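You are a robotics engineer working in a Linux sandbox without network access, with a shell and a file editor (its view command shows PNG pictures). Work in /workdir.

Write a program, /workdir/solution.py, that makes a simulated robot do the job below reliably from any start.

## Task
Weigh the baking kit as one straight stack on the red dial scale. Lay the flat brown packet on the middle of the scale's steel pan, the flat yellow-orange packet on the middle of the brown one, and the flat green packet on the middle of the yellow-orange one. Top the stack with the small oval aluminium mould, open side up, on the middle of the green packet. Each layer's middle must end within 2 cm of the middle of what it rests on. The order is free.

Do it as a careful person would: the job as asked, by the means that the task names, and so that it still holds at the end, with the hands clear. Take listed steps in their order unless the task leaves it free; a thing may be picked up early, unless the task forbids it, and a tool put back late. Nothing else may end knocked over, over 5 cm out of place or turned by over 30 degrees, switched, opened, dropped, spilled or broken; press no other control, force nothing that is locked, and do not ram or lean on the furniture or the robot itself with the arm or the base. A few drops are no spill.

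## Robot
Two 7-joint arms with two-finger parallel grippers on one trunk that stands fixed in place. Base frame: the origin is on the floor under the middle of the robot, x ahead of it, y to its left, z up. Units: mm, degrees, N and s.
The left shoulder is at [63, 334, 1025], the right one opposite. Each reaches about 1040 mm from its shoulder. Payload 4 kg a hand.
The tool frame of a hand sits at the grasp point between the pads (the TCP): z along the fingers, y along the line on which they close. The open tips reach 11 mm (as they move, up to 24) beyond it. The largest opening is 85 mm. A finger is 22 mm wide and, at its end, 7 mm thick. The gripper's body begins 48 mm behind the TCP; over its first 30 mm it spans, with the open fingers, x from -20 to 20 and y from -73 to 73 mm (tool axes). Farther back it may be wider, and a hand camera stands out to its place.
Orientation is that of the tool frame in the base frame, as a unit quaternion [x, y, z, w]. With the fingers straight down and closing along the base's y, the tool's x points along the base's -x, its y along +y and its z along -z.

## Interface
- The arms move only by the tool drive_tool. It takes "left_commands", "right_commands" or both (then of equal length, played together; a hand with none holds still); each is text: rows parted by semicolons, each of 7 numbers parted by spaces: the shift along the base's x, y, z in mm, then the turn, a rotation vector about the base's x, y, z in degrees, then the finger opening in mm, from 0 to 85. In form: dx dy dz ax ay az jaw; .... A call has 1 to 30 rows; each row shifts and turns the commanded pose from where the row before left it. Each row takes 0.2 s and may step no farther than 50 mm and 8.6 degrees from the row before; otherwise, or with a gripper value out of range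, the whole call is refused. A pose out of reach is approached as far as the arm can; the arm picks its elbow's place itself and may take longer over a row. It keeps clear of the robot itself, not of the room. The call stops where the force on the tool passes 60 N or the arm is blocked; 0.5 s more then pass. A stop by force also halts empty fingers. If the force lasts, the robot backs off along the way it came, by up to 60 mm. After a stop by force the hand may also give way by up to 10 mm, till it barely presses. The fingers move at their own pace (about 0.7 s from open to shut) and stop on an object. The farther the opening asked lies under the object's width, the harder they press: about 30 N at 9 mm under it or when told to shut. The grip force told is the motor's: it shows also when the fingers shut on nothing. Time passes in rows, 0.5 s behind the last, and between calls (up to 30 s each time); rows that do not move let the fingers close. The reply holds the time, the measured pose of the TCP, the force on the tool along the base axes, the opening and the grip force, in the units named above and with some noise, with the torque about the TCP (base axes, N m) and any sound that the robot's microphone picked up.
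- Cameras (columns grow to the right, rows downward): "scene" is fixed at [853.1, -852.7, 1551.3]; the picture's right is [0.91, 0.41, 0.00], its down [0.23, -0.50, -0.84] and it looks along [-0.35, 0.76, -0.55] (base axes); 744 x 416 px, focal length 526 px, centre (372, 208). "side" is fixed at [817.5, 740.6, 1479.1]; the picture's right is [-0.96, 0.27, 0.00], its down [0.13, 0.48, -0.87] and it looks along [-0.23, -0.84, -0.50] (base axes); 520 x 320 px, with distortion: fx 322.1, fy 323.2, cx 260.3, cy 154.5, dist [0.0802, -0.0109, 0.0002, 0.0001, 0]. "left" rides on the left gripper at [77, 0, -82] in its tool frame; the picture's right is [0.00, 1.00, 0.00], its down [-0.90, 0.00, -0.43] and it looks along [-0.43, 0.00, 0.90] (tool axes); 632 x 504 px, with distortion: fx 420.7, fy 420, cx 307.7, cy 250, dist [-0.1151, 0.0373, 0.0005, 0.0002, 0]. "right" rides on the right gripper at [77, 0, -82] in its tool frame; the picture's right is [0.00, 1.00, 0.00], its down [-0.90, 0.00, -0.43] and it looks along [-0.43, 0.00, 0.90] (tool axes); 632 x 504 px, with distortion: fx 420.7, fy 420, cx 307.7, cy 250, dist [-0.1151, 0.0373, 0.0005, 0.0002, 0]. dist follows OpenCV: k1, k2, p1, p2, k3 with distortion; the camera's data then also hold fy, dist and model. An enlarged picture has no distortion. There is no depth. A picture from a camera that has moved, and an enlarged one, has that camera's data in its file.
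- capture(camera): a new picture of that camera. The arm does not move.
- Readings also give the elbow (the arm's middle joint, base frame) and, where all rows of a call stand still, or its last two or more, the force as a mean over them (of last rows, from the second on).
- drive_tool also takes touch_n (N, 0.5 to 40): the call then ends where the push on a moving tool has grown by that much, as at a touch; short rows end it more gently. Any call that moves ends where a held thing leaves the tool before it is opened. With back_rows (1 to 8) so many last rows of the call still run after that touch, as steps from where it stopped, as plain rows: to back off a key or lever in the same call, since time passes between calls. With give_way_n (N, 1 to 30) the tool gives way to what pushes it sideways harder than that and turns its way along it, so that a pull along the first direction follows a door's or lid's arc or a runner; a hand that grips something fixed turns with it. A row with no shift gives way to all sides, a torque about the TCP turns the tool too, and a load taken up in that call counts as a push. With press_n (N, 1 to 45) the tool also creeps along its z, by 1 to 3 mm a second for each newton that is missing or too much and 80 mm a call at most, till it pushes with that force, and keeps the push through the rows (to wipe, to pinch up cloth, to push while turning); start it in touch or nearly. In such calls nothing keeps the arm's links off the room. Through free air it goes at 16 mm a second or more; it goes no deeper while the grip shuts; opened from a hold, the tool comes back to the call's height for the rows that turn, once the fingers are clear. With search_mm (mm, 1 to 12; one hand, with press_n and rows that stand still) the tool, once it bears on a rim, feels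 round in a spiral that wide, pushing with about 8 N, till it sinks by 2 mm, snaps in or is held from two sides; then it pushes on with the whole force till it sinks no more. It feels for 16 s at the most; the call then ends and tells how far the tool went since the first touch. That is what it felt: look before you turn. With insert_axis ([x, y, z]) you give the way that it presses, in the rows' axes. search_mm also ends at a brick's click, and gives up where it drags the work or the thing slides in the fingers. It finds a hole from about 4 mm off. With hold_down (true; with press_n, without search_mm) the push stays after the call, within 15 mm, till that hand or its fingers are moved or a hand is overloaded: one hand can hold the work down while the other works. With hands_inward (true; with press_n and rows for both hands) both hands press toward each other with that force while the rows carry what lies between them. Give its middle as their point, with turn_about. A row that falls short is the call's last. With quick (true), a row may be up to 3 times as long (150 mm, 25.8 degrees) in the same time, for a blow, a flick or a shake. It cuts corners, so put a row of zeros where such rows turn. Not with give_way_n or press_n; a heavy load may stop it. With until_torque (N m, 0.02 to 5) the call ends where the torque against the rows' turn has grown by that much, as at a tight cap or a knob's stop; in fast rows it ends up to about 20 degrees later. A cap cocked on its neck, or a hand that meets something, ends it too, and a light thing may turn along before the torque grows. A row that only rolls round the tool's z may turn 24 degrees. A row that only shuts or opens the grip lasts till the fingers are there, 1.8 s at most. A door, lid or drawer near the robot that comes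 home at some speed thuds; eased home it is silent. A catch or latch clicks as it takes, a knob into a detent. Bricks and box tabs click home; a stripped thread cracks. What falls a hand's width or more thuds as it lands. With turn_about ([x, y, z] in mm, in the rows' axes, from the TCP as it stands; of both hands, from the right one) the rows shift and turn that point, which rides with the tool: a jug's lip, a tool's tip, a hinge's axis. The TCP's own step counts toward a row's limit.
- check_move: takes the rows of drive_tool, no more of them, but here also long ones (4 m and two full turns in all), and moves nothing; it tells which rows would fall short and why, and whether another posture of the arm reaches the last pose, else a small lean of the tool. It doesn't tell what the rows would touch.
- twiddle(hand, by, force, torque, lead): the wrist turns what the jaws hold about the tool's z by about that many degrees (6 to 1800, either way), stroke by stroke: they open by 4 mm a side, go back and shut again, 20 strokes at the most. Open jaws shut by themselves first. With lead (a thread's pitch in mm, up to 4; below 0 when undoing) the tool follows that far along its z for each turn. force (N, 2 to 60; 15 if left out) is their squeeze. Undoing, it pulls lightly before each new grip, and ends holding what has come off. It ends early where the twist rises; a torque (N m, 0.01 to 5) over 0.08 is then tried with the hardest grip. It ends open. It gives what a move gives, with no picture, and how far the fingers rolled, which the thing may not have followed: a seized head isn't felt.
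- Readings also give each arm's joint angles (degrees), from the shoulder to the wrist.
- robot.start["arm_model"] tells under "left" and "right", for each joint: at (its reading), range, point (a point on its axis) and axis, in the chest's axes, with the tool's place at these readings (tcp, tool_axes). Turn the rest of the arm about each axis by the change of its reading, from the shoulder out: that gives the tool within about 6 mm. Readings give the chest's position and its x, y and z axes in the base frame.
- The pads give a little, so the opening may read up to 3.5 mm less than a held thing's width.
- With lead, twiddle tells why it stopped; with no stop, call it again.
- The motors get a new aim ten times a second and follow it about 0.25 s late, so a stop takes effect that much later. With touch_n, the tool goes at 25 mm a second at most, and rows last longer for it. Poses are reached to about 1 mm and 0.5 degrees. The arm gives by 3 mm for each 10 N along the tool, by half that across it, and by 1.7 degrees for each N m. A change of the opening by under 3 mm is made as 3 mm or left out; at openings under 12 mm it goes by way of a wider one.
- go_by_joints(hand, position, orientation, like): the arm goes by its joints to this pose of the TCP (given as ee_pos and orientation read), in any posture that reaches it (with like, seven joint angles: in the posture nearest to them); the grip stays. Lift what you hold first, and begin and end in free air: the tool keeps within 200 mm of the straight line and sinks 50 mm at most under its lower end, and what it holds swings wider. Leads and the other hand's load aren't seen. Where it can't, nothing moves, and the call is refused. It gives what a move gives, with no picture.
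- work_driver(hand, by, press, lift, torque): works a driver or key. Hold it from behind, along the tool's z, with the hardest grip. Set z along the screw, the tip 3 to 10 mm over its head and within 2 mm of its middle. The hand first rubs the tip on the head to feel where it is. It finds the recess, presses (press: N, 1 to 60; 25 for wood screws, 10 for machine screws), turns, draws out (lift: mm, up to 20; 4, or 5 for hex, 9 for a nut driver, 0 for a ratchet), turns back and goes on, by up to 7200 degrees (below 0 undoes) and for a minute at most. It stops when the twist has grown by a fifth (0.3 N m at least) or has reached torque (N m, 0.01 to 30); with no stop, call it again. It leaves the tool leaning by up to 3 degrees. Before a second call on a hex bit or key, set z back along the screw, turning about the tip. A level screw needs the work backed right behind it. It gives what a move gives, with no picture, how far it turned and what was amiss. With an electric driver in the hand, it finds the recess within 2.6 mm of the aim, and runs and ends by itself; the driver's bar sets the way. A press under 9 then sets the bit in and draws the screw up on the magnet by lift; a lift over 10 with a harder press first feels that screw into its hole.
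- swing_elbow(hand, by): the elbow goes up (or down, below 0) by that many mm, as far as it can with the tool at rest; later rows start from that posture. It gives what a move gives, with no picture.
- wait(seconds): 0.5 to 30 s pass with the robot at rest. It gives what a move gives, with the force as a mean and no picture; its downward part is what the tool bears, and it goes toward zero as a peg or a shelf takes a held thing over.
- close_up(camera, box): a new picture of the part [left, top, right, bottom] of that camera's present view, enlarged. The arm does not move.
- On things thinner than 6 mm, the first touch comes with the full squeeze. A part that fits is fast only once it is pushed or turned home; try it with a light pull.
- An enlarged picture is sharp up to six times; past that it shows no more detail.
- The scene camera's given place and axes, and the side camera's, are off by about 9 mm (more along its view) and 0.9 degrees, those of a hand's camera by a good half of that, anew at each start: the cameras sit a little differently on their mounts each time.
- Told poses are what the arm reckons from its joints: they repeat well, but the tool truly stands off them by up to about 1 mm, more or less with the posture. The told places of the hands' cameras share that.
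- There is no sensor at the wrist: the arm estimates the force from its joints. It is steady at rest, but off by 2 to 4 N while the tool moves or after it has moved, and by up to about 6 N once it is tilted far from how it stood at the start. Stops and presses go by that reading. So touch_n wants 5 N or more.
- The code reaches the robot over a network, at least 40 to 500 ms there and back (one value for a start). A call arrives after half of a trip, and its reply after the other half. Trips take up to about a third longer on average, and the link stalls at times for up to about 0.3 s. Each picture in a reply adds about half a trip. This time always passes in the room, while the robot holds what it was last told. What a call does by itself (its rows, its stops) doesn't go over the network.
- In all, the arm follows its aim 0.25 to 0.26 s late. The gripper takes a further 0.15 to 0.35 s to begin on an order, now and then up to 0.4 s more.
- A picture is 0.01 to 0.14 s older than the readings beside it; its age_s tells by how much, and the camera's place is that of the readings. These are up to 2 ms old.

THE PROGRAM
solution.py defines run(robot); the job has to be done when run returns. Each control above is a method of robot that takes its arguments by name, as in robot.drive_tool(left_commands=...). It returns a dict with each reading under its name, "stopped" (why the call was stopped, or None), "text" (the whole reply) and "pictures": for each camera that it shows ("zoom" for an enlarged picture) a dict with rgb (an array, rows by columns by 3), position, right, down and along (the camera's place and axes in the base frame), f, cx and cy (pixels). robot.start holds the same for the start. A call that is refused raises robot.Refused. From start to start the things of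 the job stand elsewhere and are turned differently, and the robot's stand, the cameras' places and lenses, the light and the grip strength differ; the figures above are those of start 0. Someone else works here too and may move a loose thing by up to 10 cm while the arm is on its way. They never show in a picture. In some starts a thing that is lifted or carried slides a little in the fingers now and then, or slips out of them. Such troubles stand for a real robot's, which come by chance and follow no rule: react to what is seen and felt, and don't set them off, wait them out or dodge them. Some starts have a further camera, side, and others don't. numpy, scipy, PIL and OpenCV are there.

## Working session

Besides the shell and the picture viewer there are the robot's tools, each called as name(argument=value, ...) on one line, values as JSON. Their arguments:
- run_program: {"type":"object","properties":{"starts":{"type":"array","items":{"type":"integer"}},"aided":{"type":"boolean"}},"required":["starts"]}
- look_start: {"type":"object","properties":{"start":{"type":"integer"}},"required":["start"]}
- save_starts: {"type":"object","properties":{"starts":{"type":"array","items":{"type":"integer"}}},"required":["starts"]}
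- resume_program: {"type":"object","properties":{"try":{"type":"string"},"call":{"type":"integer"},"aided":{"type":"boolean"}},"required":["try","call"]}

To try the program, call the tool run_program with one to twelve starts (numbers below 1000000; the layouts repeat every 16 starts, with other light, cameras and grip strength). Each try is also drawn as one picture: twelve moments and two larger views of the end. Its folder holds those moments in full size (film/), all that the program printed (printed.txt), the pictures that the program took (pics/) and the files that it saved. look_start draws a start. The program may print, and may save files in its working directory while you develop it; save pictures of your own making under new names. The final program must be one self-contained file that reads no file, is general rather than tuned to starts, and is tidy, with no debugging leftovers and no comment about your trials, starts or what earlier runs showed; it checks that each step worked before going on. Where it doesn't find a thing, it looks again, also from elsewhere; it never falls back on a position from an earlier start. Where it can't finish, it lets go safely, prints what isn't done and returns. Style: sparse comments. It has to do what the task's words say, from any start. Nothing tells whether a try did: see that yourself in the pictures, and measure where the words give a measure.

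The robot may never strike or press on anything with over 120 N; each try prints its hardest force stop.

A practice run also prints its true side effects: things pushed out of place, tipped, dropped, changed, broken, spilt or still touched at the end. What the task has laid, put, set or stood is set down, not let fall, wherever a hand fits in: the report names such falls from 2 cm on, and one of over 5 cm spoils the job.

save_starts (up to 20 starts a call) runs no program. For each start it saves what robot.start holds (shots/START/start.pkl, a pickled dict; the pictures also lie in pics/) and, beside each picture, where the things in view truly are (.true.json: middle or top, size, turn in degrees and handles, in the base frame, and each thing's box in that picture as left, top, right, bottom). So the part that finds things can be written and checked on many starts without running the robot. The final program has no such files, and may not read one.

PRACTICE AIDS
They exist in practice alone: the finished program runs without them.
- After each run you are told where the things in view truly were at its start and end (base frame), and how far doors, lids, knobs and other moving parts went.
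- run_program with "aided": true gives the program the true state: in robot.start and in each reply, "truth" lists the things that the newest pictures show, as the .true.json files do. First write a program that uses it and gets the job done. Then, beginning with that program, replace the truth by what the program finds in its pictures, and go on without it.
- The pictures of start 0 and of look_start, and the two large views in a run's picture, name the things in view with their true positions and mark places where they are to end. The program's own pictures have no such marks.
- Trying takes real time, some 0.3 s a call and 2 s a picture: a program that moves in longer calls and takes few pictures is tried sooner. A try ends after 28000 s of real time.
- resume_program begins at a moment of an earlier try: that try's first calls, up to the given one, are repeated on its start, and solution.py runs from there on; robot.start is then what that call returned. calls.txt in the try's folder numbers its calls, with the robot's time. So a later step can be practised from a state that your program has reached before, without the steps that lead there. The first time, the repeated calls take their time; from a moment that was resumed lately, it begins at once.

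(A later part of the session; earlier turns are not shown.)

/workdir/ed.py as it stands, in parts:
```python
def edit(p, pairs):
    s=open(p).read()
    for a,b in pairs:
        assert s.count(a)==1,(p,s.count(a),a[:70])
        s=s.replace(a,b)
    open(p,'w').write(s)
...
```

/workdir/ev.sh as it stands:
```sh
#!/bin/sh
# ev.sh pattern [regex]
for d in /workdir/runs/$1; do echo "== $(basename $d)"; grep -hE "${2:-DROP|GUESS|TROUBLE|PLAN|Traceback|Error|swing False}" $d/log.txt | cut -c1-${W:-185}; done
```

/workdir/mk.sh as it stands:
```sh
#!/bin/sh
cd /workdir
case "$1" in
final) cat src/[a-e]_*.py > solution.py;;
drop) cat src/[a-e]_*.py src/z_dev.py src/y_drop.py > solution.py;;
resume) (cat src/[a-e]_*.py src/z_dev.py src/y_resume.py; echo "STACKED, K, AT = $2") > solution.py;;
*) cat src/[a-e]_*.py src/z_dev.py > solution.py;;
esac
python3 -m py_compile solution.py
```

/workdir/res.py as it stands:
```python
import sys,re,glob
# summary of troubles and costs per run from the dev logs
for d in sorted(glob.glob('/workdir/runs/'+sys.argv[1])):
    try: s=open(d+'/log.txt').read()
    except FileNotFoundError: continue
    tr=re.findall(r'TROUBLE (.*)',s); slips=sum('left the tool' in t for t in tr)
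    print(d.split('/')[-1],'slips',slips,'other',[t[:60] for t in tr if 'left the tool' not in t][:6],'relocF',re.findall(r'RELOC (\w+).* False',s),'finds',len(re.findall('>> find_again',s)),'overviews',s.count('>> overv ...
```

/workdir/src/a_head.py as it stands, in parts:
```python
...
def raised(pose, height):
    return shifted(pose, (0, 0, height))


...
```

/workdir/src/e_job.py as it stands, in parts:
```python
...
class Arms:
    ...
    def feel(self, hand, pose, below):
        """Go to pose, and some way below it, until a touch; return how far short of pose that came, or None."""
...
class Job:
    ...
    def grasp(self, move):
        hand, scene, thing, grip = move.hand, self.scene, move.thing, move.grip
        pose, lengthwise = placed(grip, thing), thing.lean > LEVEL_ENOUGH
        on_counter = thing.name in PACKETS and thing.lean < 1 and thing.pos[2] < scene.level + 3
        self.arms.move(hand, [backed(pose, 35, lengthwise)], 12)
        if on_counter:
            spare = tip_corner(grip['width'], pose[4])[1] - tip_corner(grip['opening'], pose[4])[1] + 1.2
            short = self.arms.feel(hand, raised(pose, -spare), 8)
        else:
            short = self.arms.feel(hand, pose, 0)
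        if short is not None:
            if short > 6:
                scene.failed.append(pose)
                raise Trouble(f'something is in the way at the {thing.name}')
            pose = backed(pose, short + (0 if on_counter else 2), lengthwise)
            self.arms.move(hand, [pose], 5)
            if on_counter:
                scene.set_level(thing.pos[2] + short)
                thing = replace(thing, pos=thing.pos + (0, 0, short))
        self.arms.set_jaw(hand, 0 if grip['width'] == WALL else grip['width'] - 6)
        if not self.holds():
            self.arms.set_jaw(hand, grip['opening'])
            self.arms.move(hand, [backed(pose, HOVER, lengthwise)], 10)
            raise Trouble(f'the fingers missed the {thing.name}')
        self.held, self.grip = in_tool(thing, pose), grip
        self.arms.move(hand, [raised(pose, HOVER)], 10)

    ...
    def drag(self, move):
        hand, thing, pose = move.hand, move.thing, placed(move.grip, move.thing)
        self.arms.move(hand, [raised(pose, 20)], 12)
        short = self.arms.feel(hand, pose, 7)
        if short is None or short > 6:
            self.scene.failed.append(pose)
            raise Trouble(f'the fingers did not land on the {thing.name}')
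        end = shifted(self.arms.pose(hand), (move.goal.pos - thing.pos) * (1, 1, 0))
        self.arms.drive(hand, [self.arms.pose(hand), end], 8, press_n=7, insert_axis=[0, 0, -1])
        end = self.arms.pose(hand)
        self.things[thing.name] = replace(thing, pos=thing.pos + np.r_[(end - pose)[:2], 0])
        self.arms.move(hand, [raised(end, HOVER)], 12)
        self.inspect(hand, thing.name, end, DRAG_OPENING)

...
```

run_program(starts=[107,112,113,114,115,116,117,118,119,120,121,122], aided=false)

```text
start 107: the program ran to its end; ended at 346 s after 211 calls; force stops 0; side effects: none; picture: runs/020_start107/film.png
truly, at the start (base frame, mm): cornstarch packet middle [754.0, -376.0, 886.0], turned 0.0 degrees; dial scale pan top [810.0, -200.0, 1080.0], turned -90.0 degrees; muscovado packet middle [496.0, -218.0, 886.0], turned 0.0 degrees; pandan packet middle [552.0, 47.0, 886.0], turned 0.0 degrees; llanera mould middle [771.0, 280.0, 916.0], turned 0.0 degrees
truly, at the end (base frame, mm): cornstarch packet middle [809.0, -200.0, 1086.0], turned -90.0 degrees; dial scale pan top [810.0, -200.0, 1079.0], turned -90.0 degrees; muscovado packet middle [807.0, -201.0, 1098.0], turned -89.0 degrees; pandan packet middle [806.0, -201.0, 1110.0], turned -89.0 degrees; llanera mould middle [804.0, -201.0, 1135.0], turned 1.0 degrees; scale pan middle [810.0, -200.0, 1079.0], slid to 1.2 (shut -3.0, open 24.0); ribbed canister middle [706.0, 760.0, 1004.0], turned 0.0 degrees; turf mat middle [781.0, 530.0, 886.0], turned 0.0 degrees; wooden kitchen sign middle [927.0, 565.0, 1083.0], turned -10.0 degrees; rattan basket middle [771.0, 280.0, 933.0], turned -6.0 degrees; ribbed canister middle [811.0, 760.0, 1004.0],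 turned 0.0 degrees; dial scale middle [807.0, -200.0, 962.0], turned -90.0 degrees
truly, parts that move: scale pan slides from -3 (shut) to 24 (open) mm: -0 at the start, -0 to 4.2 on the way, 1.2 at the end
Trouble: the right hand did not get there: stopped in row 6 (right hand): the held thing left the tool; the commanded pose is now 
Trouble: the right hand did not get there: stopped in row 9 (right hand): the held thing left the tool; the commanded pose is now 
Done: the packets and the mould are stacked on the scale.

start 112: the program ran to its end; ended at 344 s after 221 calls; force stops 0; side effects: none; picture: runs/020_start112/film.png
truly, at the start (base frame, mm): cornstarch packet middle [514.0, -395.0, 886.0], turned 0.0 degrees; dial scale pan top [810.0, -250.0, 1080.0], turned -90.0 degrees; muscovado packet middle [652.0, -139.0, 886.0], turned 0.0 degrees; pandan packet middle [588.0, -32.0, 886.0], turned 0.0 degrees; llanera mould middle [801.0, 230.0, 916.0], turned 0.0 degrees
truly, at the end (base frame, mm): cornstarch packet middle [809.0, -251.0, 1086.0], turned 90.0 degrees; dial scale pan top [810.0, -250.0, 1079.0], turned -90.0 degrees; muscovado packet middle [810.0, -251.0, 1098.0], turned -90.0 degrees; pandan packet middle [810.0, -250.0, 1110.0], turned -91.0 degrees; llanera mould middle [809.0, -251.0, 1135.0], turned -1.0 degrees; scale pan middle [810.0, -250.0, 1079.0], slid to 1.2 (shut -3.0, open 24.0); dial scale middle [807.0, -250.0, 962.0], turned -90.0 degrees; turf mat middle [811.0, 480.0, 886.0], turned 0.0 degrees; wooden kitchen sign middle [957.0, 515.0, 1083.0], turned -10.0 degrees
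truly, parts that move: scale pan slides from -3 (shut) to 24 (open) mm: -0 at the start, -0 to 4.8 on the way, 1.2 at the end
Trouble: the right hand did not get there: stopped in row 10 (right hand): the held thing left the tool; the commanded pose is now
Trouble: the fingers missed the yellow packet
Trouble: the yellow packet is not in the fingers as it was
Done: the packets and the mould are stacked on the scale.

start 113: the program ran to its end; ended at 341 s after 177 calls; force stops 0; side effects: none; picture: runs/020_start113/film.png
truly, at the start (base frame, mm): cornstarch packet middle [628.0, -191.0, 886.0], turned 0.0 degrees; dial scale pan top [810.0, -200.0, 1080.0], turned -90.0 degrees; muscovado packet middle [542.0, -146.0, 886.0], turned 0.0 degrees; pandan packet middle [740.0, 70.0, 886.0], turned 0.0 degrees; llanera mould middle [740.0, 374.0, 916.0], turned 0.0 degrees
truly, at the end (base frame, mm): cornstarch packet middle [810.0, -200.0, 1086.0], turned -90.0 degrees; dial scale pan top [810.0, -200.0, 1079.0], turned -90.0 degrees; muscovado packet middle [811.0, -199.0, 1098.0], turned -91.0 degrees; pandan packet middle [810.0, -199.0, 1110.0], turned -90.0 degrees; llanera mould middle [809.0, -200.0, 1135.0], turned -1.0 degrees; rattan basket middle [740.0, 374.0, 933.0], turned -6.0 degrees; scale pan middle [810.0, -200.0, 1079.0], slid to 1.2 (shut -3.0, open 24.0); turf mat middle [750.0, 624.0, 886.0], turned 0.0 degrees; dial scale middle [807.0, -200.0, 962.0], turned -90.0 degrees
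truly, parts that move: scale pan slides from -3 (shut) to 24 (open) mm: -0 at the start, -0 to 4 on the way, 1.2 at the end
Done: the packets and the mould are stacked on the scale.

start 114: the program ran to its end; ended at 268 s after 172 calls; force stops 0; side effects: none; picture: runs/020_start114/film.png
truly, at the start (base frame, mm): cornstarch packet middle [662.0, -149.0, 886.0], turned 0.0 degrees; dial scale pan top [810.0, -250.0, 1080.0], turned -90.0 degrees; muscovado packet middle [504.0, -124.0, 886.0], turned 0.0 degrees; pandan packet middle [539.0, 96.0, 886.0], turned 0.0 degrees; llanera mould middle [740.0, 357.0, 916.0], turned 0.0 degrees
truly, at the end (base frame, mm): cornstarch packet middle [810.0, -249.0, 1086.0], turned -90.0 degrees; dial scale pan top [810.0, -250.0, 1079.0], turned -90.0 degrees; muscovado packet middle [810.0, -247.0, 1098.0], turned -90.0 degrees; pandan packet middle [811.0, -247.0, 1110.0], turned -91.0 degrees; llanera mould middle [812.0, -248.0, 1135.0], turned 1.0 degrees; scale pan middle [810.0, -250.0, 1079.0], slid to 1.2 (shut -3.0, open 24.0); rattan basket middle [740.0, 357.0, 933.0], turned -6.0 degrees; wooden kitchen sign middle [896.0, 642.0, 1083.0], turned -10.0 degrees; turf mat middle [750.0, 607.0, 886.0], turned 0.0 degrees; dial scale middle [807.0, -250.0, 962.0], turned -90.0 degrees; ribbed canister middle [675.0, 837.0, 1004.0], turned 0.0 degrees
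truly, parts that move: scale pan slides from -3 (shut) to 24 (open) mm: -0 at the start, -0 to 4.9 on the way, 1.2 at the end
Trouble: the fingers did not land on the brown packet
Done: the packets and the mould are stacked on the scale.

start 115: the program ran to its end; ended at 247 s after 161 calls; force stops 0; side effects: none; picture: runs/020_start115/film.png
truly, at the start (base frame, mm): cornstarch packet middle [836.0, -374.0, 886.0], turned 0.0 degrees; dial scale pan top [810.0, -200.0, 1080.0], turned -90.0 degrees; muscovado packet middle [561.0, -103.0, 886.0], turned 0.0 degrees; pandan packet middle [645.0, 36.0, 886.0], turned 0.0 degrees; llanera mould middle [789.0, 280.0, 916.0], turned 0.0 degrees; scale pan middle [810.0, -200.0, 1081.0], slid to -0.0 (shut -3.0, open 24.0)
truly, at the end (base frame, mm): cornstarch packet middle [809.0, -200.0, 1086.0], turned 90.0 degrees; dial scale pan top [810.0, -200.0, 1079.0], turned -90.0 degrees; muscovado packet middle [810.0, -199.0, 1098.0], turned -90.0 degrees; pandan packet middle [811.0, -199.0, 1110.0], turned -90.0 degrees; llanera mould middle [810.0, -199.0, 1135.0], turned 0.0 degrees; scale pan middle [810.0, -200.0, 1079.0], slid to 1.2 (shut -3.0, open 24.0); ribbed canister middle [724.0, 760.0, 1004.0], turned 0.0 degrees; turf mat middle [799.0, 530.0, 886.0], turned 0.0 degrees; wooden kitchen sign middle [945.0, 565.0, 1083.0], turned -10.0 degrees; rattan basket middle [789.0, 280.0, 933.0], turned -6.0 degrees; dial scale middle [807.0, -200.0, 962.0], turned -90.0 degrees; ribbed canister middle [829.0, 760.0, 1004.0], turned 0.0 degrees
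truly, parts that move: scale pan slides from -3 (shut) to 24 (open) mm: -0 at the start, -0 to 4 on the way, 1.2 at the end
Done: the packets and the mould are stacked on the scale.

start 116: the program ran to its end; ended at 284 s after 168 calls; force stops 0; side effects: none; picture: runs/020_start116/film.png
truly, at the start (base frame, mm): cornstarch packet middle [607.0, -307.0, 886.0], turned 0.0 degrees; dial scale pan top [810.0, -250.0, 1080.0], turned -90.0 degrees; muscovado packet middle [636.0, -196.0, 886.0], turned 0.0 degrees; pandan packet middle [839.0, 79.0, 886.0], turned 0.0 degrees; llanera mould middle [740.0, 308.0, 916.0], turned 0.0 degrees
truly, at the end (base frame, mm): cornstarch packet middle [811.0, -250.0, 1086.0], turned 90.0 degrees; dial scale pan top [810.0, -250.0, 1079.0], turned -90.0 degrees; muscovado packet middle [811.0, -250.0, 1098.0], turned -90.0 degrees; pandan packet middle [810.0, -250.0, 1110.0], turned -90.0 degrees; llanera mould middle [810.0, -250.0, 1135.0], turned 1.0 degrees; scale pan middle [810.0, -250.0, 1079.0], slid to 1.2 (shut -3.0, open 24.0); wooden kitchen sign middle [896.0, 593.0, 1083.0], turned -10.0 degrees; turf mat middle [750.0, 558.0, 886.0], turned 0.0 degrees; rattan basket middle [740.0, 308.0, 933.0], turned -6.0 degrees; dial scale middle [807.0, -250.0, 962.0], turned -90.0 degrees
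truly, parts that move: scale pan slides from -3 (shut) to 24 (open) mm: -0 at the start, -0 to 3.9 on the way, 1.2 at the end
Done: the packets and the mould are stacked on the scale.

start 117: the program ran to its end; ended at 293 s after 163 calls; force stops 0; side effects: none; picture: runs/020_start117/film.png
truly, at the start (base frame, mm): cornstarch packet middle [644.0, -299.0, 886.0], turned 0.0 degrees; dial scale pan top [810.0, -300.0, 1080.0], turned -90.0 degrees; muscovado packet middle [519.0, -343.0, 886.0], turned 0.0 degrees; pandan packet middle [686.0, -96.0, 886.0], turned 0.0 degrees; llanera mould middle [771.0, 180.0, 916.0], turned 0.0 degrees
truly, at the end (base frame, mm): cornstarch packet middle [810.0, -300.0, 1086.0], turned 90.0 degrees; dial scale pan top [810.0, -300.0, 1079.0], turned -90.0 degrees; muscovado packet middle [810.0, -300.0, 1098.0], turned 90.0 degrees; pandan packet middle [810.0, -300.0, 1110.0], turned -90.0 degrees; llanera mould middle [808.0, -299.0, 1135.0], turned 1.0 degrees; scale pan middle [810.0, -300.0, 1079.0], slid to 1.2 (shut -3.0, open 24.0); ribbed canister middle [706.0, 660.0, 1004.0], turned 0.0 degrees; ribbed canister middle [811.0, 660.0, 1004.0], turned 0.0 degrees; dial scale middle [807.0, -300.0, 962.0], turned -90.0 degrees; wooden kitchen sign middle [927.0, 465.0, 1083.0], turned -10.0 degrees; turf mat middle [781.0, 430.0, 886.0], turned 0.0 degrees
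truly, parts that move: scale pan slides from -3 (shut) to 24 (open) mm: -0 at the start, -0 to 4.4 on the way, 1.2 at the end
Trouble: the right hand did not get there: stopped in row 12 (right hand): the held thing left the tool; the commanded pose is now
Done: the packets and the mould are stacked on the scale.

start 118: the program ran to its end; ended at 302 s after 162 calls; force stops 0; side effects: none; picture: runs/020_start118/film.png
truly, at the start (base frame, mm): cornstarch packet middle [688.0, -151.0, 886.0], turned 0.0 degrees; dial scale pan top [810.0, -250.0, 1080.0], turned -90.0 degrees; muscovado packet middle [544.0, -113.0, 886.0], turned 0.0 degrees; pandan packet middle [740.0, 15.0, 886.0], turned 0.0 degrees; llanera mould middle [671.0, 230.0, 916.0], turned 0.0 degrees; rattan basket middle [671.0, 230.0, 933.0], turned -6.0 degrees
truly, at the end (base frame, mm): cornstarch packet middle [809.0, -249.0, 1086.0], turned -90.0 degrees; dial scale pan top [810.0, -250.0, 1079.0], turned -90.0 degrees; muscovado packet middle [808.0, -256.0, 1098.0], turned -91.0 degrees; pandan packet middle [809.0, -254.0, 1110.0], turned -91.0 degrees; llanera mould middle [808.0, -251.0, 1135.0], turned -1.0 degrees; wooden kitchen sign middle [827.0, 515.0, 1083.0], turned -10.0 degrees; ribbed canister middle [606.0, 710.0, 1004.0], turned 0.0 degrees; scale pan middle [810.0, -250.0, 1079.0], slid to 1.2 (shut -3.0, open 24.0); ribbed canister middle [711.0, 710.0, 1004.0], turned 0.0 degrees; turf mat middle [681.0, 480.0, 886.0], turned 0.0 degrees; dial scale middle [807.0, -250.0, 962.0], turned -90.0 degrees; rattan basket middle [671.0, 230.0, 933.0], turned -6.0 degrees
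truly, parts that move: scale pan slides from -3 (shut) to 24 (open) mm: -0 at the start, -0 to 3.8 on the way, 1.2 at the end
Trouble: the fingers did not land on the brown packet
Done: the packets and the mould are stacked on the scale.

start 119: the program ran to its end; ended at 260 s after 168 calls; force stops 0; side effects: none; picture: runs/020_start119/film.png
truly, at the start (base frame, mm): cornstarch packet middle [663.0, -381.0, 886.0], turned 0.0 degrees; dial scale pan top [810.0, -200.0, 1080.0], turned -90.0 degrees; muscovado packet middle [637.0, -63.0, 886.0], turned 0.0 degrees; pandan packet middle [757.0, -25.0, 886.0], turned 0.0 degrees; llanera mould middle [740.0, 320.0, 916.0], turned 0.0 degrees
truly, at the end (base frame, mm): cornstarch packet middle [808.0, -201.0, 1086.0], turned -89.0 degrees; dial scale pan top [810.0, -200.0, 1079.0], turned -90.0 degrees; muscovado packet middle [806.0, -201.0, 1098.0], turned -89.0 degrees; pandan packet middle [806.0, -200.0, 1110.0], turned -88.0 degrees; llanera mould middle [805.0, -199.0, 1135.0], turned 1.0 degrees; scale pan middle [810.0, -200.0, 1079.0], slid to 1.2 (shut -3.0, open 24.0); rattan basket middle [740.0, 320.0, 933.0], turned -6.0 degrees; wooden kitchen sign middle [896.0, 605.0, 1083.0], turned -10.0 degrees; turf mat middle [750.0, 570.0, 886.0], turned 0.0 degrees; ribbed canister middle [675.0, 800.0, 1004.0], turned 0.0 degrees; dial scale middle [807.0, -200.0, 962.0], turned -90.0 degrees
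truly, parts that move: scale pan slides from -3 (shut) to 24 (open) mm: -0 at the start, -0 to 3.7 on the way, 1.2 at the end
Done: the packets and the mould are stacked on the scale.

start 120: the program ran to its end; ended at 261 s after 152 calls; force stops 0; side effects: none; picture: runs/020_start120/film.png
truly, at the start (base frame, mm): cornstarch packet middle [630.0, -468.0, 886.0], turned 0.0 degrees; dial scale pan top [810.0, -250.0, 1080.0], turned -90.0 degrees; muscovado packet middle [680.0, -140.0, 886.0], turned 0.0 degrees; pandan packet middle [792.0, -107.0, 886.0], turned 0.0 degrees; llanera mould middle [740.0, 272.0, 916.0], turned 0.0 degrees
truly, at the end (base frame, mm): cornstarch packet middle [813.0, -251.0, 1086.0], turned 90.0 degrees; dial scale pan top [810.0, -250.0, 1079.0], turned -90.0 degrees; muscovado packet middle [814.0, -250.0, 1098.0], turned -90.0 degrees; pandan packet middle [814.0, -250.0, 1110.0], turned -90.0 degrees; llanera mould middle [814.0, -252.0, 1135.0], turned 1.0 degrees; scale pan middle [810.0, -250.0, 1079.0], slid to 1.2 (shut -3.0, open 24.0); ribbed canister middle [675.0, 752.0, 1004.0], turned 0.0 degrees; wooden kitchen sign middle [896.0, 557.0, 1083.0], turned -10.0 degrees; turf mat middle [750.0, 522.0, 886.0], turned 0.0 degrees; rattan basket middle [740.0, 272.0, 933.0], turned -6.0 degrees; ribbed canister middle [780.0, 752.0, 1004.0], turned 0.0 degrees; dial scale middle [807.0, -250.0, 962.0], turned -90.0 degrees
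truly, parts that move: scale pan slides from -3 (shut) to 24 (open) mm: -0 at the start, -0 to 3.8 on the way, 1.2 at the end
Done: the packets and the mould are stacked on the scale.

start 121: the program ran to its end; ended at 415 s after 252 calls; force stops 0; side effects: none; picture: runs/020_start121/film.png
truly, at the start (base frame, mm): cornstarch packet middle [571.0, -338.0, 886.0], turned 0.0 degrees; dial scale pan top [810.0, -200.0, 1080.0], turned -90.0 degrees; muscovado packet middle [497.0, -168.0, 886.0], turned 0.0 degrees; pandan packet middle [661.0, -47.0, 886.0], turned 0.0 degrees; llanera mould middle [740.0, 386.0, 916.0], turned 0.0 degrees
truly, at the end (base frame, mm): cornstarch packet middle [811.0, -200.0, 1086.0], turned 90.0 degrees; dial scale pan top [810.0, -200.0, 1079.0], turned -90.0 degrees; muscovado packet middle [811.0, -200.0, 1098.0], turned 90.0 degrees; pandan packet middle [810.0, -200.0, 1110.0], turned -89.0 degrees; llanera mould middle [810.0, -199.0, 1135.0], turned 1.0 degrees; rattan basket middle [740.0, 386.0, 933.0], turned -6.0 degrees; scale pan middle [810.0, -200.0, 1079.0], slid to 1.2 (shut -3.0, open 24.0); turf mat middle [750.0, 636.0, 886.0], turned 0.0 degrees; wooden kitchen sign middle [896.0, 671.0, 1083.0], turned -10.0 degrees; dial scale middle [807.0, -200.0, 962.0], turned -90.0 degrees
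truly, parts that move: scale pan slides from -3 (shut) to 24 (open) mm: -0 at the start, -0 to 4.4 on the way, 1.2 at the end
Trouble: the right hand did not get there: stopped in row 17 (right hand): the held thing left the tool; the commanded pose is now
Trouble: the right hand did not get there: stopped in row 22 (right hand): the held thing left the tool; the commanded pose is now
Trouble: the right hand did not get there: stopped in row 3 (right hand): the held thing left the tool; the commanded pose is now 
Done: the packets and the mould are stacked on the scale.

start 122: the program ran to its end; ended at 847 s after 456 calls; force stops 0; side effects: none; picture: runs/020_start122/film.png
truly, at the start (base frame, mm): cornstarch packet middle [772.0, -206.0, 886.0], turned 0.0 degrees; dial scale pan top [810.0, -50.0, 1080.0], turned -90.0 degrees; muscovado packet middle [560.0, 61.0, 886.0], turned 0.0 degrees; pandan packet middle [698.0, 215.0, 886.0], turned 0.0 degrees; llanera mould middle [694.0, 430.0, 916.0], turned 0.0 degrees
truly, at the end (base frame, mm): cornstarch packet middle [811.0, -50.0, 1086.0], turned -90.0 degrees; dial scale pan top [810.0, -50.0, 1079.0], turned -90.0 degrees; muscovado packet middle [812.0, -50.0, 1098.0], turned -89.0 degrees; pandan packet middle [812.0, -50.0, 1110.0], turned -89.0 degrees; llanera mould middle [811.0, -49.0, 1135.0], turned 2.0 degrees; rattan basket middle [694.0, 430.0, 933.0], turned -6.0 degrees; wooden kitchen sign middle [850.0, 715.0, 1083.0], turned -10.0 degrees; turf mat middle [704.0, 680.0, 886.0], turned 0.0 degrees
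truly, parts that move: scale pan slides from -3 (shut) to 24 (open) mm: -0 at the start, -0 to 3.8 on the way, 1.2 at the end
Trouble: the fingers did not land on the brown packet
Trouble: the fingers did not land on the brown packet
Trouble: the fingers did not land on the green packet
Trouble: the fingers did not land on the green packet
Done: the packets and the mould are stacked on the scale.
```

```bash
cd /workdir; python3 res.py '020*'; f=runs/020_start122/log.txt; grep SURVEY $f | cut -c1-190;  grep -E 'PLAN|FEEL|TROUBLE|GUESS|NOTE (brown|green)' $f | cut -c1-160 | head -60
```

```text
020_start107 slips 2 other [] relocF [] finds 2 overviews 0 plans bd bs ys gs ms ms ms ms  
020_start112 slips 1 other ['the fingers missed the yellow packet', 'the yellow packet is not in the fingers as it was'] relocF [] finds 3 overviews 0 plans bs ys ys ys ys gs ms ms  
020_start113 slips 0 other [] relocF [] finds 0 overviews 0 plans bs bd bs ys gd gs ms ms  
020_start114 slips 0 other ['the fingers did not land on the brown packet'] relocF [] finds 1 overviews 0 plans bd bs ys gs ms ms  
020_start115 slips 0 other [] relocF [] finds 0 overviews 0 plans bd bs ys gs ms ms  
020_start116 slips 0 other [] relocF [] finds 0 overviews 0 plans bs ys gd gs ms ms  
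020_start117 slips 1 other [] relocF [] finds 1 overviews 0 plans bs ys gd gs gs ms  
020_start118 slips 0 other ['the fingers did not land on the brown packet'] relocF [] finds 1 overviews 0 plans bd bs ys gd gs ms  
020_start119 slips 0 other [] relocF [] finds 0 overviews 0 plans bs bs ys gd gs ms ms  
020_start120 slips 0 other [] relocF [] finds 0 overviews 0 plans bs yd ys gd gs ms  
020_start121 slips 3 other [] relocF ['yellow'] finds 4 overviews 0 plans bs ys ys ys gs gd gs gs ms ms  
020_start122 slips 0 other ['the fingers did not land on the brown packet', 'the fingers did not land on the brown packet', 'the fingers did not land on the green packet', 'the fingers did not land on the green packet', 'the fingers did not land on the green packet', 'the fingers did not land on the green packet'] relocF [] finds 14 overviews 0 plans bd bd bd bs ys gd gd gd gd gd gd gd gd gd gd gd gd gd gs ms ms  
[27] SURVEY level 882.6364579445549 front 432.0 {'right': [-3.52, -1.89, 6.85, -0.09, 0.05, 0.08], 'left': [-0.33, 1.41, -2.06, -0.54, -0.18, 0.01]} [[0.86, 0.85, 0.79], [0.89, 0.92, 0.89]]
[27] NOTE brown packet [ 772.  -205.2  882.6] yaw -90.0 lean 0.0 s1.00
[27] NOTE green packet [698.  215.5 880.8] yaw -89.9 lean 0.0 s1.00
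[27] PLAN ('brown packet', True) drag right c53 [ 769.7 -206.5  921.6   30.    30.    -0. ] 26.0 26.0 (array([ 697. , -205.2,  882.6]), -89.99878449878285)
[30] NOTE brown packet [ 772.4 -205.9  884.5] yaw -90.1 lean 0.4 s1.00
[33] FEEL None
[33] TROUBLE the fingers did not land on the brown packet
[47] GUESS 4 views ['brown packet [ 771.5 -206.4  883.8] yaw -89.9 lean 1.3 s1.68'] [1.68, 1.68, 1.67, 1.67, 1.67, 0.48, 0.37, 0.34]
[47] NOTE brown packet [ 771.5 -206.4  883.8] yaw -89.9 lean 1.3 s1.68
[47] PLAN ('brown packet', True) drag right c53 [ 769.7 -208.2  921.6   45.1   30.    -0. ] 26.0 26.0 (array([ 696.5, -206.4,  882.6]), -89.89262183906743)
[50] NOTE brown packet [ 772.5 -206.2  884.7] yaw -90.0 lean 0.3 s1.00
[53] FEEL None
[53] TROUBLE the fingers did not land on the brown packet
[67] GUESS 4 views ['brown packet [ 771.6 -206.6  883.5] yaw -89.9 lean 1.5 s1.70'] [1.7, 1.7, 1.7, 1.7, 1.67, 0.51, 0.5, 0.44]
[67] NOTE brown packet [ 771.6 -206.6  883.5] yaw -89.9 lean 1.5 s1.70
[67] PLAN ('brown packet', True) drag right c54 [ 770.3 -208.9  921.6   60.1   30.    -0. ] 26.0 26.0 (array([ 701.1, -232.3,  882.6]), -89.92326442137478)
[70] NOTE brown packet [ 772.3 -206.2  884.6] yaw -90.0 lean 0.3 s1.00
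[73] FEEL -3.9835696713664532
[78] NOTE brown packet [ 704.3 -232.1  884.5] yaw -92.7 lean 0.2 s1.00
[78] PLAN ('brown packet', True) stack right c2 [ 703.8 -241.6  905.3   87.3   50.    -0. ] 74.0 55.0 None
[81] NOTE brown packet [ 704.2 -233.3  884. ] yaw -92.6 lean 0.1 s1.00
[83] FEEL None
[96] FEEL 0.7963154539470702
[97] NOTE brown packet [ 809.2  -51.2 1086.6] yaw 0.2 lean 0.0 s1.00
[103] NOTE brown packet [ 811.3  -50.3 1082.9] yaw 0.0 lean 0.2 s1.00
[103] PLAN ('yellow packet', True) stack right c2 [560.   52.5 905.3  90.   50.   -0. ] 74.0 55.0 None
[108] FEEL None
[115] NOTE brown packet [ 811.4  -50.9 1083.7] yaw 0.2 lean 0.1 s1.00
[121] FEEL 0.5209243629488914
[128] PLAN ('green packet', True) drag left c52 [699.1 211.3 921.4 -74.9  15.   -0. ] 26.0 26.0 (array([623. , 215.5, 882.6]), -89.87107911855475)
[133] NOTE green packet [698.7 214.6 879.9] yaw -89.8 lean 0.8 s1.00
[136] FEEL None
[136] TROUBLE the fingers did not land on the green packet
[150] GUESS 4 views ['green packet [697.7 216.5 880.1] yaw -89.9 lean 0.4 s1.70'] [1.7, 1.7, 1.7, 1.69, 1.68]
[150] NOTE green packet [697.7 216.5 880.1] yaw -89.9 lean 0.4 s1.70
[150] PLAN ('green packet', True) drag left c52 [699.9 212.8 921.4 -59.9  15.   -0. ] 26.0 26.0 (array([627.2, 190.9, 882.6]), -89.8617551648462)
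[153] NOTE green packet [698.3 215.6 880.2] yaw -89.8 lean 0.8 s1.00
[156] FEEL None
[156] TROUBLE the fingers did not land on the green packet
[170] GUESS 4 views ['green packet [697.5 216.4 880.3] yaw -90.0 lean 0.5 s1.72'] [1.72, 1.72, 1.71, 1.71, 1.71]
[170] NOTE green packet [697.5 216.4 880.3] yaw -90.0 lean 0.5 s1.72
[170] PLAN ('green packet', True) drag left c52 [700.5 213.3 921.4 -45.   15.   -0. ] 26.0 26.0 (array([627. , 190.8, 882.6]), -90.00253716603247)
[173] NOTE green packet [698.3 216.2 880.1] yaw -89.9 lean 0.9 s1.00
[176] FEEL None
[176] TROUBLE the fingers did not land on the green packet
[190] GUESS 4 views ['green packet [697.5 216.7 880.2] yaw -89.9 lean 0.6 s1.68'] [1.68, 1.67, 1.66, 1.66, 1.64]
[190] NOTE green packet [697.5 216.7 880.2] yaw -89.9 lean 0.6 s1.68
[190] PLAN ('green packet', True) drag left c52 [701.2 214.5 921.4 -29.9  15.   -0. ] 26.0 26.0 (array([627. , 191. , 882.6]), -89.93462442472358)
[193] NOTE green packet [698.  216.6 880.1] yaw -89.8 lean 0.7 s1.00
[196] FEEL None
[196] TROUBLE the fingers did not land on the green packet
[210] GUESS 4 views ['green packet [697.3 217.  880.2] yaw -90.0 lean 0.6 s1.68'] [1.68, 1.68, 1.67, 1.67, 1.67]
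[210] NOTE green packet [697.3 217.  880.2] yaw -90.0 lean 0.6 s1.68
[210] PLAN ('green packet', True) drag left c52 [701.5 215.9 921.4 -15.   15.   -0. ] 26.0 26.0 (array([626.8, 191.3, 882.6]), -89.97822450992972)
[213] NOTE green packet [697.7 216.9 879.9] yaw -89.8 lean 0.6 s1.00
[216] FEEL None
[216] TROUBLE the fingers did not land on the green packet
[230] GUESS 4 views ['green packet [697.1 217.  879.7] yaw -90.0 lean 0.4 s1.66'] [1.66, 1.65, 1.64, 1.64, 1.63]
[230] NOTE green packet [697.1 217.  879.7] yaw -90.0 lean 0.4 s1.66
[230] PLAN ('green packet', True) drag left c52 [701.4 217.  921.4   0.   15.   -0. ] 26.0 26.0 (array([626.6, 191.4, 882.6]), -89.9798709508053)
[233] NOTE green packet [696.9 217.2 879.7] yaw -90.0 lean 0.2 s1.00
```

```bash
cd /workdir && f=runs/020_start122/log.txt; grep -B2 -A2 'FEEL None' $f | grep -E 'drive|FEEL' | cut -c1-125 | head -24; for s in 114 118; do grep SURVEY runs/020_start$s/log.txt | cut -c1-40;  grep -B4 'TROUBLE the fingers did' runs/020_start$s/log.txt | cut -c1-125; grep -m1 GUESS runs/020_start$s/log.txt | cut -c1-100; done; echo; grep -h FEEL runs/02*/log.txt runs/019*/log.txt | grep -c None
```

```text
[32]    drive r [ 769.9 -206.6  940.8   30.1   30.    -0.1] w 25.7 0.1 F [1.6, 0.5, 0.2] q [-11, 48, -33, 69, 18, 41, 13] t 7
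[33]    drive r [ 770.9 -206.9  917.8   29.5   30.1   -0.1] w 25.7 0.1 F [0.5, 0.6, 4.1] q [-11, 49, -32, 71, 19, 38, 12] t 8
[33] FEEL None
[52]    drive r [ 770.5 -209.   941.2   44.6   30.1    0.4] w 25.7 0.1 F [0.6, -0.2, 0.4] q [-4, 47, -11, 63, -16, 49, 51] t 
[53]    drive r [ 770.9 -208.1  917.8   45.3   30.3   -0.2] w 25.9 0.4 F [1.1, -0.6, 4.2] q [-5, 48, -12, 65, -16, 45, 53] t 
[53] FEEL None
[82]    drive r [ 703.7 -242.3  939.3   87.6   50.1   -0.3] w 73.9 0.1 F [-0.3, -1.3, 0.3] q [-19, 59, -15, 52, -38, 80, 108]
[83]    drive r [ 703.9 -242.4  897.3   87.2   50.4    0. ] w 73.9 0.6 F [0.4, -0.7, 5.6] q [-19, 62, -14, 54, -39, 77, 112] 
[83] FEEL None
[84]    drive r [ 703.4 -244.1  900.5   87.6   50.     0. ] w 55.2 19.7 F [-4.6, -4.1, 12.0] q [-19, 62, -13, 54, -38, 78, 11
[85]    drive r [ 704.4 -241.4  953.2   87.1   50.1    0. ] w 55.2 19.3 F [0.1, -0.2, -1.8] q [-18, 58, -14, 52, -38, 81, 107
[107]    drive r [560.6  50.  940.   89.9  49.8  -0. ] w 74.4 0.0 F [0.2, 0.4, -0.5] q [3, 44, -21, 88, -49, 45, 107] t 211.2
[108]    drive r [560.3  50.4 897.3  90.   50.4  -0. ] w 74.4 1.7 F [0.1, -2.2, 4.2] q [3, 48, -22, 90, -52, 42, 114] t 215.2
[108] FEEL None
[109]    drive r [559.6  50.1 900.6  90.   50.2  -0. ] w 55.2 19.2 F [-3.3, -3.9, 11.7] q [3, 48, -22, 90, -52, 42, 113] t 21
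[110]    drive r [560.8  50.7 952.9  89.7  49.6  -0.1] w 55.2 19.4 F [-0.2, -1.0, -1.3] q [4, 42, -20, 87, -49, 47, 106] t 22
[135]    drive l [699.4 210.7 941.5 -74.7  15.1   0.1] w 25.7 0.0 F [0.2, 0.7, -0.6] q [-11, 54, -41, 53, 19, 74, 57] t 260.6
[136]    drive l [699.7 210.1 918.  -74.7  15.2   0.2] w 25.9 0.6 F [-1.4, 0.3, 4.0] q [-12, 54, -40, 56, 20, 70, 57] t 263.4
[136] FEEL None
[155]    drive l [699.7 211.9 941.2 -59.7  15.   -0. ] w 25.9 0.1 F [-1.6, -0.6, 0.9] q [-12, 51, -40, 59, 20, 68, 40] t 302.
[156]    drive l [701.5 212.1 918.1 -59.6  15.1   0. ] w 26.4 0.7 F [-2.0, -0.1, 5.0] q [-12, 52, -39, 61, 21, 64, 40] t 304.
[156] FEEL None
[175]    drive l [701.7 213.4 941.5 -44.8  15.3   0.1] w 26.4 0.1 F [-1.6, 0.7, 1.6] q [-11, 48, -37, 63, 21, 63, 24] t 340.0
[176]    drive l [701.6 213.  917.8 -44.8  14.8   0.3] w 26.4 0.4 F [-1.7, 0.3, 4.9] q [-10, 49, -36, 65, 22, 60, 24] t 342.9
[27] SURVEY level 881.057314250769 front
[31]    drive r [ 662.5 -145.4  974.9  -59.6   29.9    0. ] w 26.2 0.0 F [0.8, 1.2, -1.0] q [36, 47, 12, 56, 22, 77, -92] t 6
[32]    drive r [ 661.4 -147.5  939.4  -59.6   30.1   -0. ] w 26.2 0.0 F [1.3, 0.9, -0.3] q [36, 48, 12, 61, 22, 72, -95] t 6
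[33]    drive r [ 661.8 -146.3  918.3  -59.6   30.1    0.1] w 26.2 0.7 F [0.2, -0.1, 3.4] q [37, 49, 12, 62, 22, 69, -96] t 7
[33] FEEL None
[33] TROUBLE the fingers did not land on the brown packet
[47] GUESS 4 views ['brown packet [ 663.4 -148.   880. ] yaw -89.8 lean 0.1 s1.74'] [1.74, 1.73, 1.7
[27] SURVEY level 879.9438379939519 fron
[31]    drive r [ 683.9 -142.7  973.3  -59.9   42.    -0. ] w 26.5 0.0 F [-1.2, -1.6, -2.0] q [43, 53, 19, 53, 27, 78, -97] t
[32]    drive r [ 683.8 -142.9  937.4  -59.9   42.    -0. ] w 26.5 0.0 F [-1.8, -2.8, -2.6] q [43, 54, 20, 56, 27, 74, -99] t
[33]    drive r [ 683.9 -142.9  910.8  -59.9   41.9   -0.1] w 26.5 0.1 F [0.0, -3.2, -1.9] q [43, 56, 20, 58, 27, 71, -101] t
[33] FEEL None
[33] TROUBLE the fingers did not land on the brown packet
[47] GUESS 4 views ['brown packet [ 611.1 -138.9  879.3] yaw -86.0 lean 0.7 s1.82'] [1.82, 1.82, 1.8

60
```

```bash
cd /workdir && f=runs/020_start112/log.txt; grep -E 'PLAN|FEEL|TROUBLE|GUESS|NOTE yellow|HELD yellow' $f | cut -c1-160 | sed -n 4,32p; grep -B6 'TROUBLE the yellow packet is not' $f | cut -c1-140; echo; f=runs/020_start121/log.txt; grep -B8 -A1 'RELOC yellow packet False' $f | cut -c1-150;  grep -E 'GUESS|TROUBLE' $f | cut -c1-130
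```

```text
[45] FEEL 0.789934691329893
[52] PLAN ('yellow packet', True) stack right c6 [ 652.3 -146.7  903.3   89.9   42.    -0. ] 74.0 55.0 None
[55] NOTE yellow packet [ 651.1 -139.9  879.2] yaw -90.0 lean 0.1 s1.00
[57] FEEL -0.30953706901414185
[61] HELD yellow packet [ 651.1 -139.7  935.4] yaw 90.2 lean 1.4 s0.81 local [-10.7  -0.3  20.9]
[63] TROUBLE the right hand did not get there: stopped in row 10 (right hand): the held thing left the tool; the commanded pose is now the measured one
[75] GUESS 3 views ['yellow packet [ 619.3 -173.4  880.7] yaw -114.7 lean 0.2 s1.70'] [1.7, 1.7, 1.7, 1.68, 1.68]
[75] NOTE yellow packet [ 619.3 -173.4  880.7] yaw -114.7 lean 0.2 s1.70
[75] PLAN ('yellow packet', True) stack right c1 [ 616.6 -179.2  903.    65.3   42.    -0. ] 74.0 55.0 None
[78] NOTE yellow packet [ 617.6 -175.   879.4] yaw -114.8 lean 0.1 s1.00
[80] FEEL 0.2957404631298605
[84] TROUBLE the fingers missed the yellow packet
[94] GUESS 3 views ['yellow packet [ 552.5 -245.6  881.2] yaw -114.7 lean 0.5 s1.74'] [1.74, 1.74, 1.74, 1.74, 1.73]
[94] NOTE yellow packet [ 552.5 -245.6  881.2] yaw -114.7 lean 0.5 s1.74
[94] PLAN ('yellow packet', True) stack right c1 [ 549.8 -251.4  903.3   65.3   42.    -0. ] 74.0 55.0 None
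[97] NOTE yellow packet [ 552.3 -245.9  879.1] yaw -114.9 lean 0.1 s1.00
[99] FEEL 0.11718653956004914
[103] HELD yellow packet [ 552.1 -245.8  936.3] yaw 65.4 lean 1.1 s0.81 local [-10.6   0.3  21. ]
[106] TROUBLE the yellow packet is not in the fingers as it was
[121] GUESS 4 views ['yellow packet [ 683.1 -250.3  879.8] yaw 173.6 lean 0.3 s1.62'] [1.62, 1.62, 1.61, 1.6, 1.6]
[121] NOTE yellow packet [ 683.1 -250.3  879.8] yaw 173.6 lean 0.3 s1.62
[121] PLAN ('yellow packet', True) stack right c19 [ 676.7 -249.6  903.4   -6.4   42.    -0. ] 74.0 55.0 None
[124] NOTE yellow packet [ 682.7 -249.9  878.9] yaw 173.6 lean 0.1 s1.00
[126] FEEL -0.506424218555509
[130] HELD yellow packet [ 682.6 -249.6  934.9] yaw -6.3 lean 0.8 s0.81 local [-10.2   0.4  22.1]
[133] HELD yellow packet [ 675.  -251.9 1171.4] yaw -0.2 lean 0.5 s0.83 local [-10.6   0.9  22.1]
[136] HELD yellow packet [ 808.6 -250.  1116. ] yaw 0.1 lean 3.9 s0.81 local [-11.7   0.4  23.5]
[138] HELD yellow packet [ 808.6 -251.3 1105.3] yaw 0.2 lean 0.3 s0.81 local [-11.8   0.4  23.6]
[139] FEEL -1.4417317918051624
[101]    drive r [ 549.2 -251.7  902.8   64.9   42.1   -0.4] w 55.2 17.2 F [0.1, 0.8, -3.1] q [-58, 64, -81, 109, 46, 36, 34] t 173.8   
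[102]    drive r [ 549.2 -251.4  959.    65.4   42.2    0. ] w 55.2 16.6 F [-0.8, -1.4, -3.3] q [-60, 61, -87, 105, 40, 43, 35] t 175.7   
[103] HELD yellow packet [ 552.1 -245.8  936.3] yaw 65.4 lean 1.1 s0.81 local [-10.6   0.3  21. ]
[103] >> stack 
[103] ROUTE [[667.0, -251.0, 1195.0, 0.0, 41.0, 0.0]]
[105]    drive r [ 668.5 -251.5 1195.5   -0.2   41.1    0.3] w 52.4 1.8 F [2.3, 0.9, -2.0] q [-26, 21, -56, 76, 39, 56, -34] t 179.5   
[106] TROUBLE the yellow packet is not in the fingers as it was

[53]    drive r [ 642.5 -229.9 1296.1   10.1   42.3    0.4] w 85.0 0.1 F [2.5, -1.2, -0.9] q [4, 11, -6, 63, 1, 64, 0] t 96.0   
[54] NOTE scale [ 807.9 -199.4  880.3] yaw 0.0 lean 0.0 s0.91
[54] RELOC scale True
[54] NOTE brown packet [ 809.5 -199.6 1079.5] yaw 0.3 lean 0.4 s1.00
[54] RELOC brown packet True
[54] PLAN ('yellow packet', True) stack right c1 [ 496.7 -173.2  903.7   89.9   42.    -0. ] 74.0 55.0 None
[54] ROUTE [[497.0, -173.0, 959.0, 90.0, 42.0, 0.0]]
[56]    drive r [ 495.6 -172.9  958.5   90.    42.2   -0.3] w 74.5 0.1 F [1.4, -1.2, -0.3] q [-40, 39, -52, 101, -16, 49, 97] t 99.7   
[57] RELOC yellow packet False
[57] >> find_again ['yellow packet']
[68] GUESS 3 views ['yellow packet [ 532.  -228.6  878.8] yaw -91.9 lean 1.1 s1.73'] [1.73, 1.73, 1.73, 1.73, 1.72]
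[81] TROUBLE the right hand did not get there: stopped in row 17 (right hand): the held thing left the tool; the commanded pose is
[96] GUESS 4 views ['yellow packet [ 658.  -152.5  879.7] yaw 128.8 lean 1.0 s1.74'] [1.74, 1.74, 1.74, 1.74, 1.69]
[134] TROUBLE the right hand did not get there: stopped in row 22 (right hand): the held thing left the tool; the commanded pose i
[146] GUESS 3 views ['green packet [ 633.1 -184.5  880.5] yaw -173.1 lean 0.3 s1.70'] [1.7, 1.7, 1.7, 1.7, 1.7]
[167] TROUBLE the right hand did not get there: stopped in row 3 (right hand): the held thing left the tool; the commanded pose is
[179] GUESS 3 views ['green packet [ 584.1 -153.8  879.7] yaw 179.4 lean 0.2 s1.70'] [1.7, 1.7, 1.69, 1.68, 1.67]
```

```bash
cd /workdir && python3 - <<'E'
from ed import *
edit('src/e_job.py',[
('''raised(pose, -spare), 8)''','''raised(pose, -spare), 15)'''),
('''        short = self.arms.feel(hand, pose, 7)
        if short is None or short > 6:
''','''        short = self.arms.feel(hand, pose, 15)
        if short is None or not -10 < short < 7:
'''),
])
E
cat src/y_resume.py; ./mk.sh resume "3, 3, (711,-284)"; sed -n '148,153p' runs/013_start49/calls.txt;  sed -n '102,110p' runs/012_start47/calls.txt; grep -E '^\[(10[0-9])\]' runs/012_start47/log.txt | cut -c1-170 | head -14
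```

```text
_stock = Job.take_stock
def _take(self, views, packets):
    _stock(self, views, packets)
    for n in LAYERS[:STACKED]: self.things[n] = self.scene.seat(n)
    self.things[LAYERS[K]] = flat(LAYERS[K], (*AT, self.scene.level), 0); self.doubtful.add(LAYERS[K])
Job.take_stock = _take
_drops = []
_wrap(Arms, 'look', after=lambda s, o, h: setattr(o, 'cap', (_cap[0], h)))
def _g(s, o, n, v):
    if n in LAYERS:
        _drops.append(dict(name=n, caps=[x.cap for x in v], things={k: (t.pos.copy(), t.axes.copy()) for k, t in s.things.items()}, level=s.scene.level, truth=_truth.get(_TN[n]), corr=s.arms.corrections))
        _pickle.dump(_drops, open('drops.pkl', 'wb'))
_wrap(Job, 'guesses', after=_g)
148 215.1 s capture
149 215.2 s check_move
150 218.9 s drive_tool
151 219.0 s capture
102 161.8 s capture
103 162.2 s check_move
104 164.9 s drive_tool
105 165.7 s drive_tool
106 167.3 s drive_tool
107 167.5 s check_move
108 168.7 s drive_tool
109 170.3 s drive_tool
110 170.4 s capture
[100]    drive l [734.4 263.2 934.5  -1.1  28.1  13.7] w 7.2 43.1 F [-0.3, 1.6, 2.1] q [6, 40, -14, 79, 42, 43, -37] t 159.9   
[101]    drive l [734.6 263.  988.9  -1.   28.1  13.4] w 7.2 42.4 F [0.6, 1.5, -1.1] q [4, 38, -17, 74, 38, 50, -31] t 161.7   
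[102] HELD mould [741.3 304.7 948.3] yaw -0.1 lean 0.4 s0.91 ERR [ 0.3 -0.2 -3.2] yaw -0.1 truetilt 1 local [-17.9 -31.3  46.2]
[102] >> lay 
[102] ROUTE [[735.0, 263.0, 1049.0, -1.0, 28.0, 13.0], [728.0, -29.0, 1020.0, -46.0, 28.0, 14.0], [728.0, -29.0, 960.0, -46.0, 28.0, 14.0]]
[104]    drive l [ 730.2  109.5 1032.9  -25.1   27.8   13.7] w 0.0 31.6 F [0.4, 1.8, 1.1] q [10, 39, -26, 65, 37, 55, -14] t 164.9  stopped in row 11 (left hand): the hel
[104] TROUBLE the left hand did not get there: stopped in row 11 (left hand): the held thing left the tool; the commanded pose is now the measured one
[104] >> withdraw 
[105]    drive l [ 730.2  109.1 1033.5  -25.1   27.8   13.7] w 0.0 31.8 F [0.7, 1.5, 0.6] q [10, 39, -26, 65, 37, 55, -14] t 165.7   
[106]    drive l [ 730.3  109.  1032.2  -25.1   27.8   13.7] w 36.0 0.0 F [0.7, 1.5, 0.3] q [10, 39, -26, 65, 37, 55, -14] t 167.3   
[106] >> find_again ['mould']
[106] ROUTE [[695.0, 161.0, 1107.0, -15.0, 32.0, 0.0]]
[108]    drive l [ 695.   161.1 1106.7  -15.4   31.8   -0. ] w 36.0 0.0 F [0.0, 1.5, 1.5] q [-4, 29, -32, 70, 22, 54, -14] t 168.7   
[109]    drive l [ 695.2  161.2 1107.6  -15.4   31.8   -0. ] w 85.2 0.0 F [0.7, 1.2, 1.7] q [-4, 29, -32, 70, 22, 54, -14] t 170.3   
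```

resume_program(try="013_start49", call=151, aided=true)

```text
start 49: the program ran to its end; ended at 381 s after 91 calls; force stops 0; side effects: none; picture: runs/021_start49/film.png
truly, at the start (base frame, mm): cornstarch packet middle [628.0, -191.0, 886.0], turned 0.0 degrees; dial scale pan top [810.0, -200.0, 1080.0], turned -90.0 degrees; muscovado packet middle [542.0, -146.0, 886.0], turned 0.0 degrees; pandan packet middle [740.0, 70.0, 886.0], turned 0.0 degrees; llanera mould middle [740.0, 374.0, 916.0], turned 0.0 degrees
truly, at the end (base frame, mm): cornstarch packet middle [811.0, -199.0, 1086.0], turned -89.0 degrees; dial scale pan top [811.0, -200.0, 1079.0], turned -89.0 degrees; muscovado packet middle [811.0, -199.0, 1098.0], turned -89.0 degrees; pandan packet middle [810.0, -198.0, 1110.0], turned -89.0 degrees; llanera mould middle [809.0, -199.0, 1135.0], turned -179.0 degrees; rattan basket middle [740.0, 374.0, 933.0], turned -6.0 degrees; scale pan middle [811.0, -200.0, 1079.0], slid to 1.2 (shut -3.0, open 24.0); wooden kitchen sign middle [896.0, 659.0, 1083.0], turned -10.0 degrees; turf mat middle [750.0, 624.0, 886.0], turned 0.0 degrees; dial scale middle [808.0, -200.0, 962.0], turned -89.0 degrees
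truly, parts that move: scale pan slides from -3 (shut) to 24 (open) mm: -0 at the start, -0 to 4.1 on the way, 1.2 at the end
Done: the packets and the mould are stacked on the scale.
```

```bash
cd /workdir && W=190 ./ev.sh '021*' 'GUESS|TROUBLE|PLAN|Traceback|FEEL|HELD|NOTE mould' | head -30; ./mk.sh resume "3, 3, (766,232)"
```

```text
== 021_start49
[40] GUESS 4 views ['mould [ 723.2 -274.2  906.6] yaw 119.0 lean 60.5 s1.18 ERR [-1.4  1.1 -4.3] yaw -0.0 truetilt 61'] [1.18, 1.17, 1.17, 1.17, 0.67, 0.5, 0.43, 0.4]
[40] NOTE mould [ 723.2 -274.2  906.6] yaw 119.0 lean 60.5 s1.18 ERR [-1.4  1.1 -4.3] yaw -0.0 truetilt 61
[40] PLAN ('mould', True) right right c101 [ 727.6 -347.4  935.1 -135.2  -27.3  -14.9] 36.0 7.5 None
[49] FEEL None
[57] FEEL 19.908347562324018
[58] NOTE mould [ 732.  -419.6  905.8] yaw -0.4 lean 0.0 s1.00 ERR [  21.  -135.6    4.3] yaw 60.6 truetilt 61
[64] NOTE mould [ 716.  -387.6  882.6] yaw 13.1 lean 0.1 s1.00 ERR [-3.9 -0.6  3.1] yaw 0.1 truetilt 0
[64] PLAN ('mould', True) stack right c1 [ 714.3 -430.9  919.4   13.1   42.    13.7] 36.0 7.5 None
[67] NOTE mould [ 718.8 -388.1  883.2] yaw 13.0 lean 1.1 s1.00 ERR [-1.1 -1.4  3.7] yaw -0.0 truetilt 0
[70] FEEL None
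[73] HELD mould [ 716.7 -387.2  937.7] yaw 16.5 lean 3.2 s1.00 ERR [-1.1 -1.9  3.1] yaw -1.5 truetilt 2 local [-23.2 -33.5  40.4]
[76] HELD mould [ 680.6 -122.5 1197.7] yaw 1.4 lean 1.8 s1.00 ERR [ 0.1 -1.4  2.2] yaw 0.4 truetilt 1 local [-23.4 -34.1  41.2]
[79] HELD mould [ 808.7 -199.7 1145.5] yaw 1.1 lean 0.2 s1.00 ERR [-0.3 -1.8  2. ] yaw 0.1 truetilt 1 local [-23.5 -33.3  41.4]
[81] HELD mould [ 809.7 -199.9 1134. ] yaw 0.8 lean 0.7 s1.00 ERR [-0.5 -1.9  2.5] yaw -0.2 truetilt 1 local [-23.8 -33.4  41.4]
[82] FEEL -5.318523728120923
[83] NOTE mould [ 809.1 -200.5 1117.3] yaw 0.8 lean 0.0 s1.00 ERR [ -0.9  -2.5 -14.2] yaw -0.2 truetilt 1
[89] NOTE mould [ 807.  -198.4 1119.6] yaw 1.9 lean 0.4 s0.94 ERR [-1.9  0.5  3.1] yaw 0.9 truetilt 0
```

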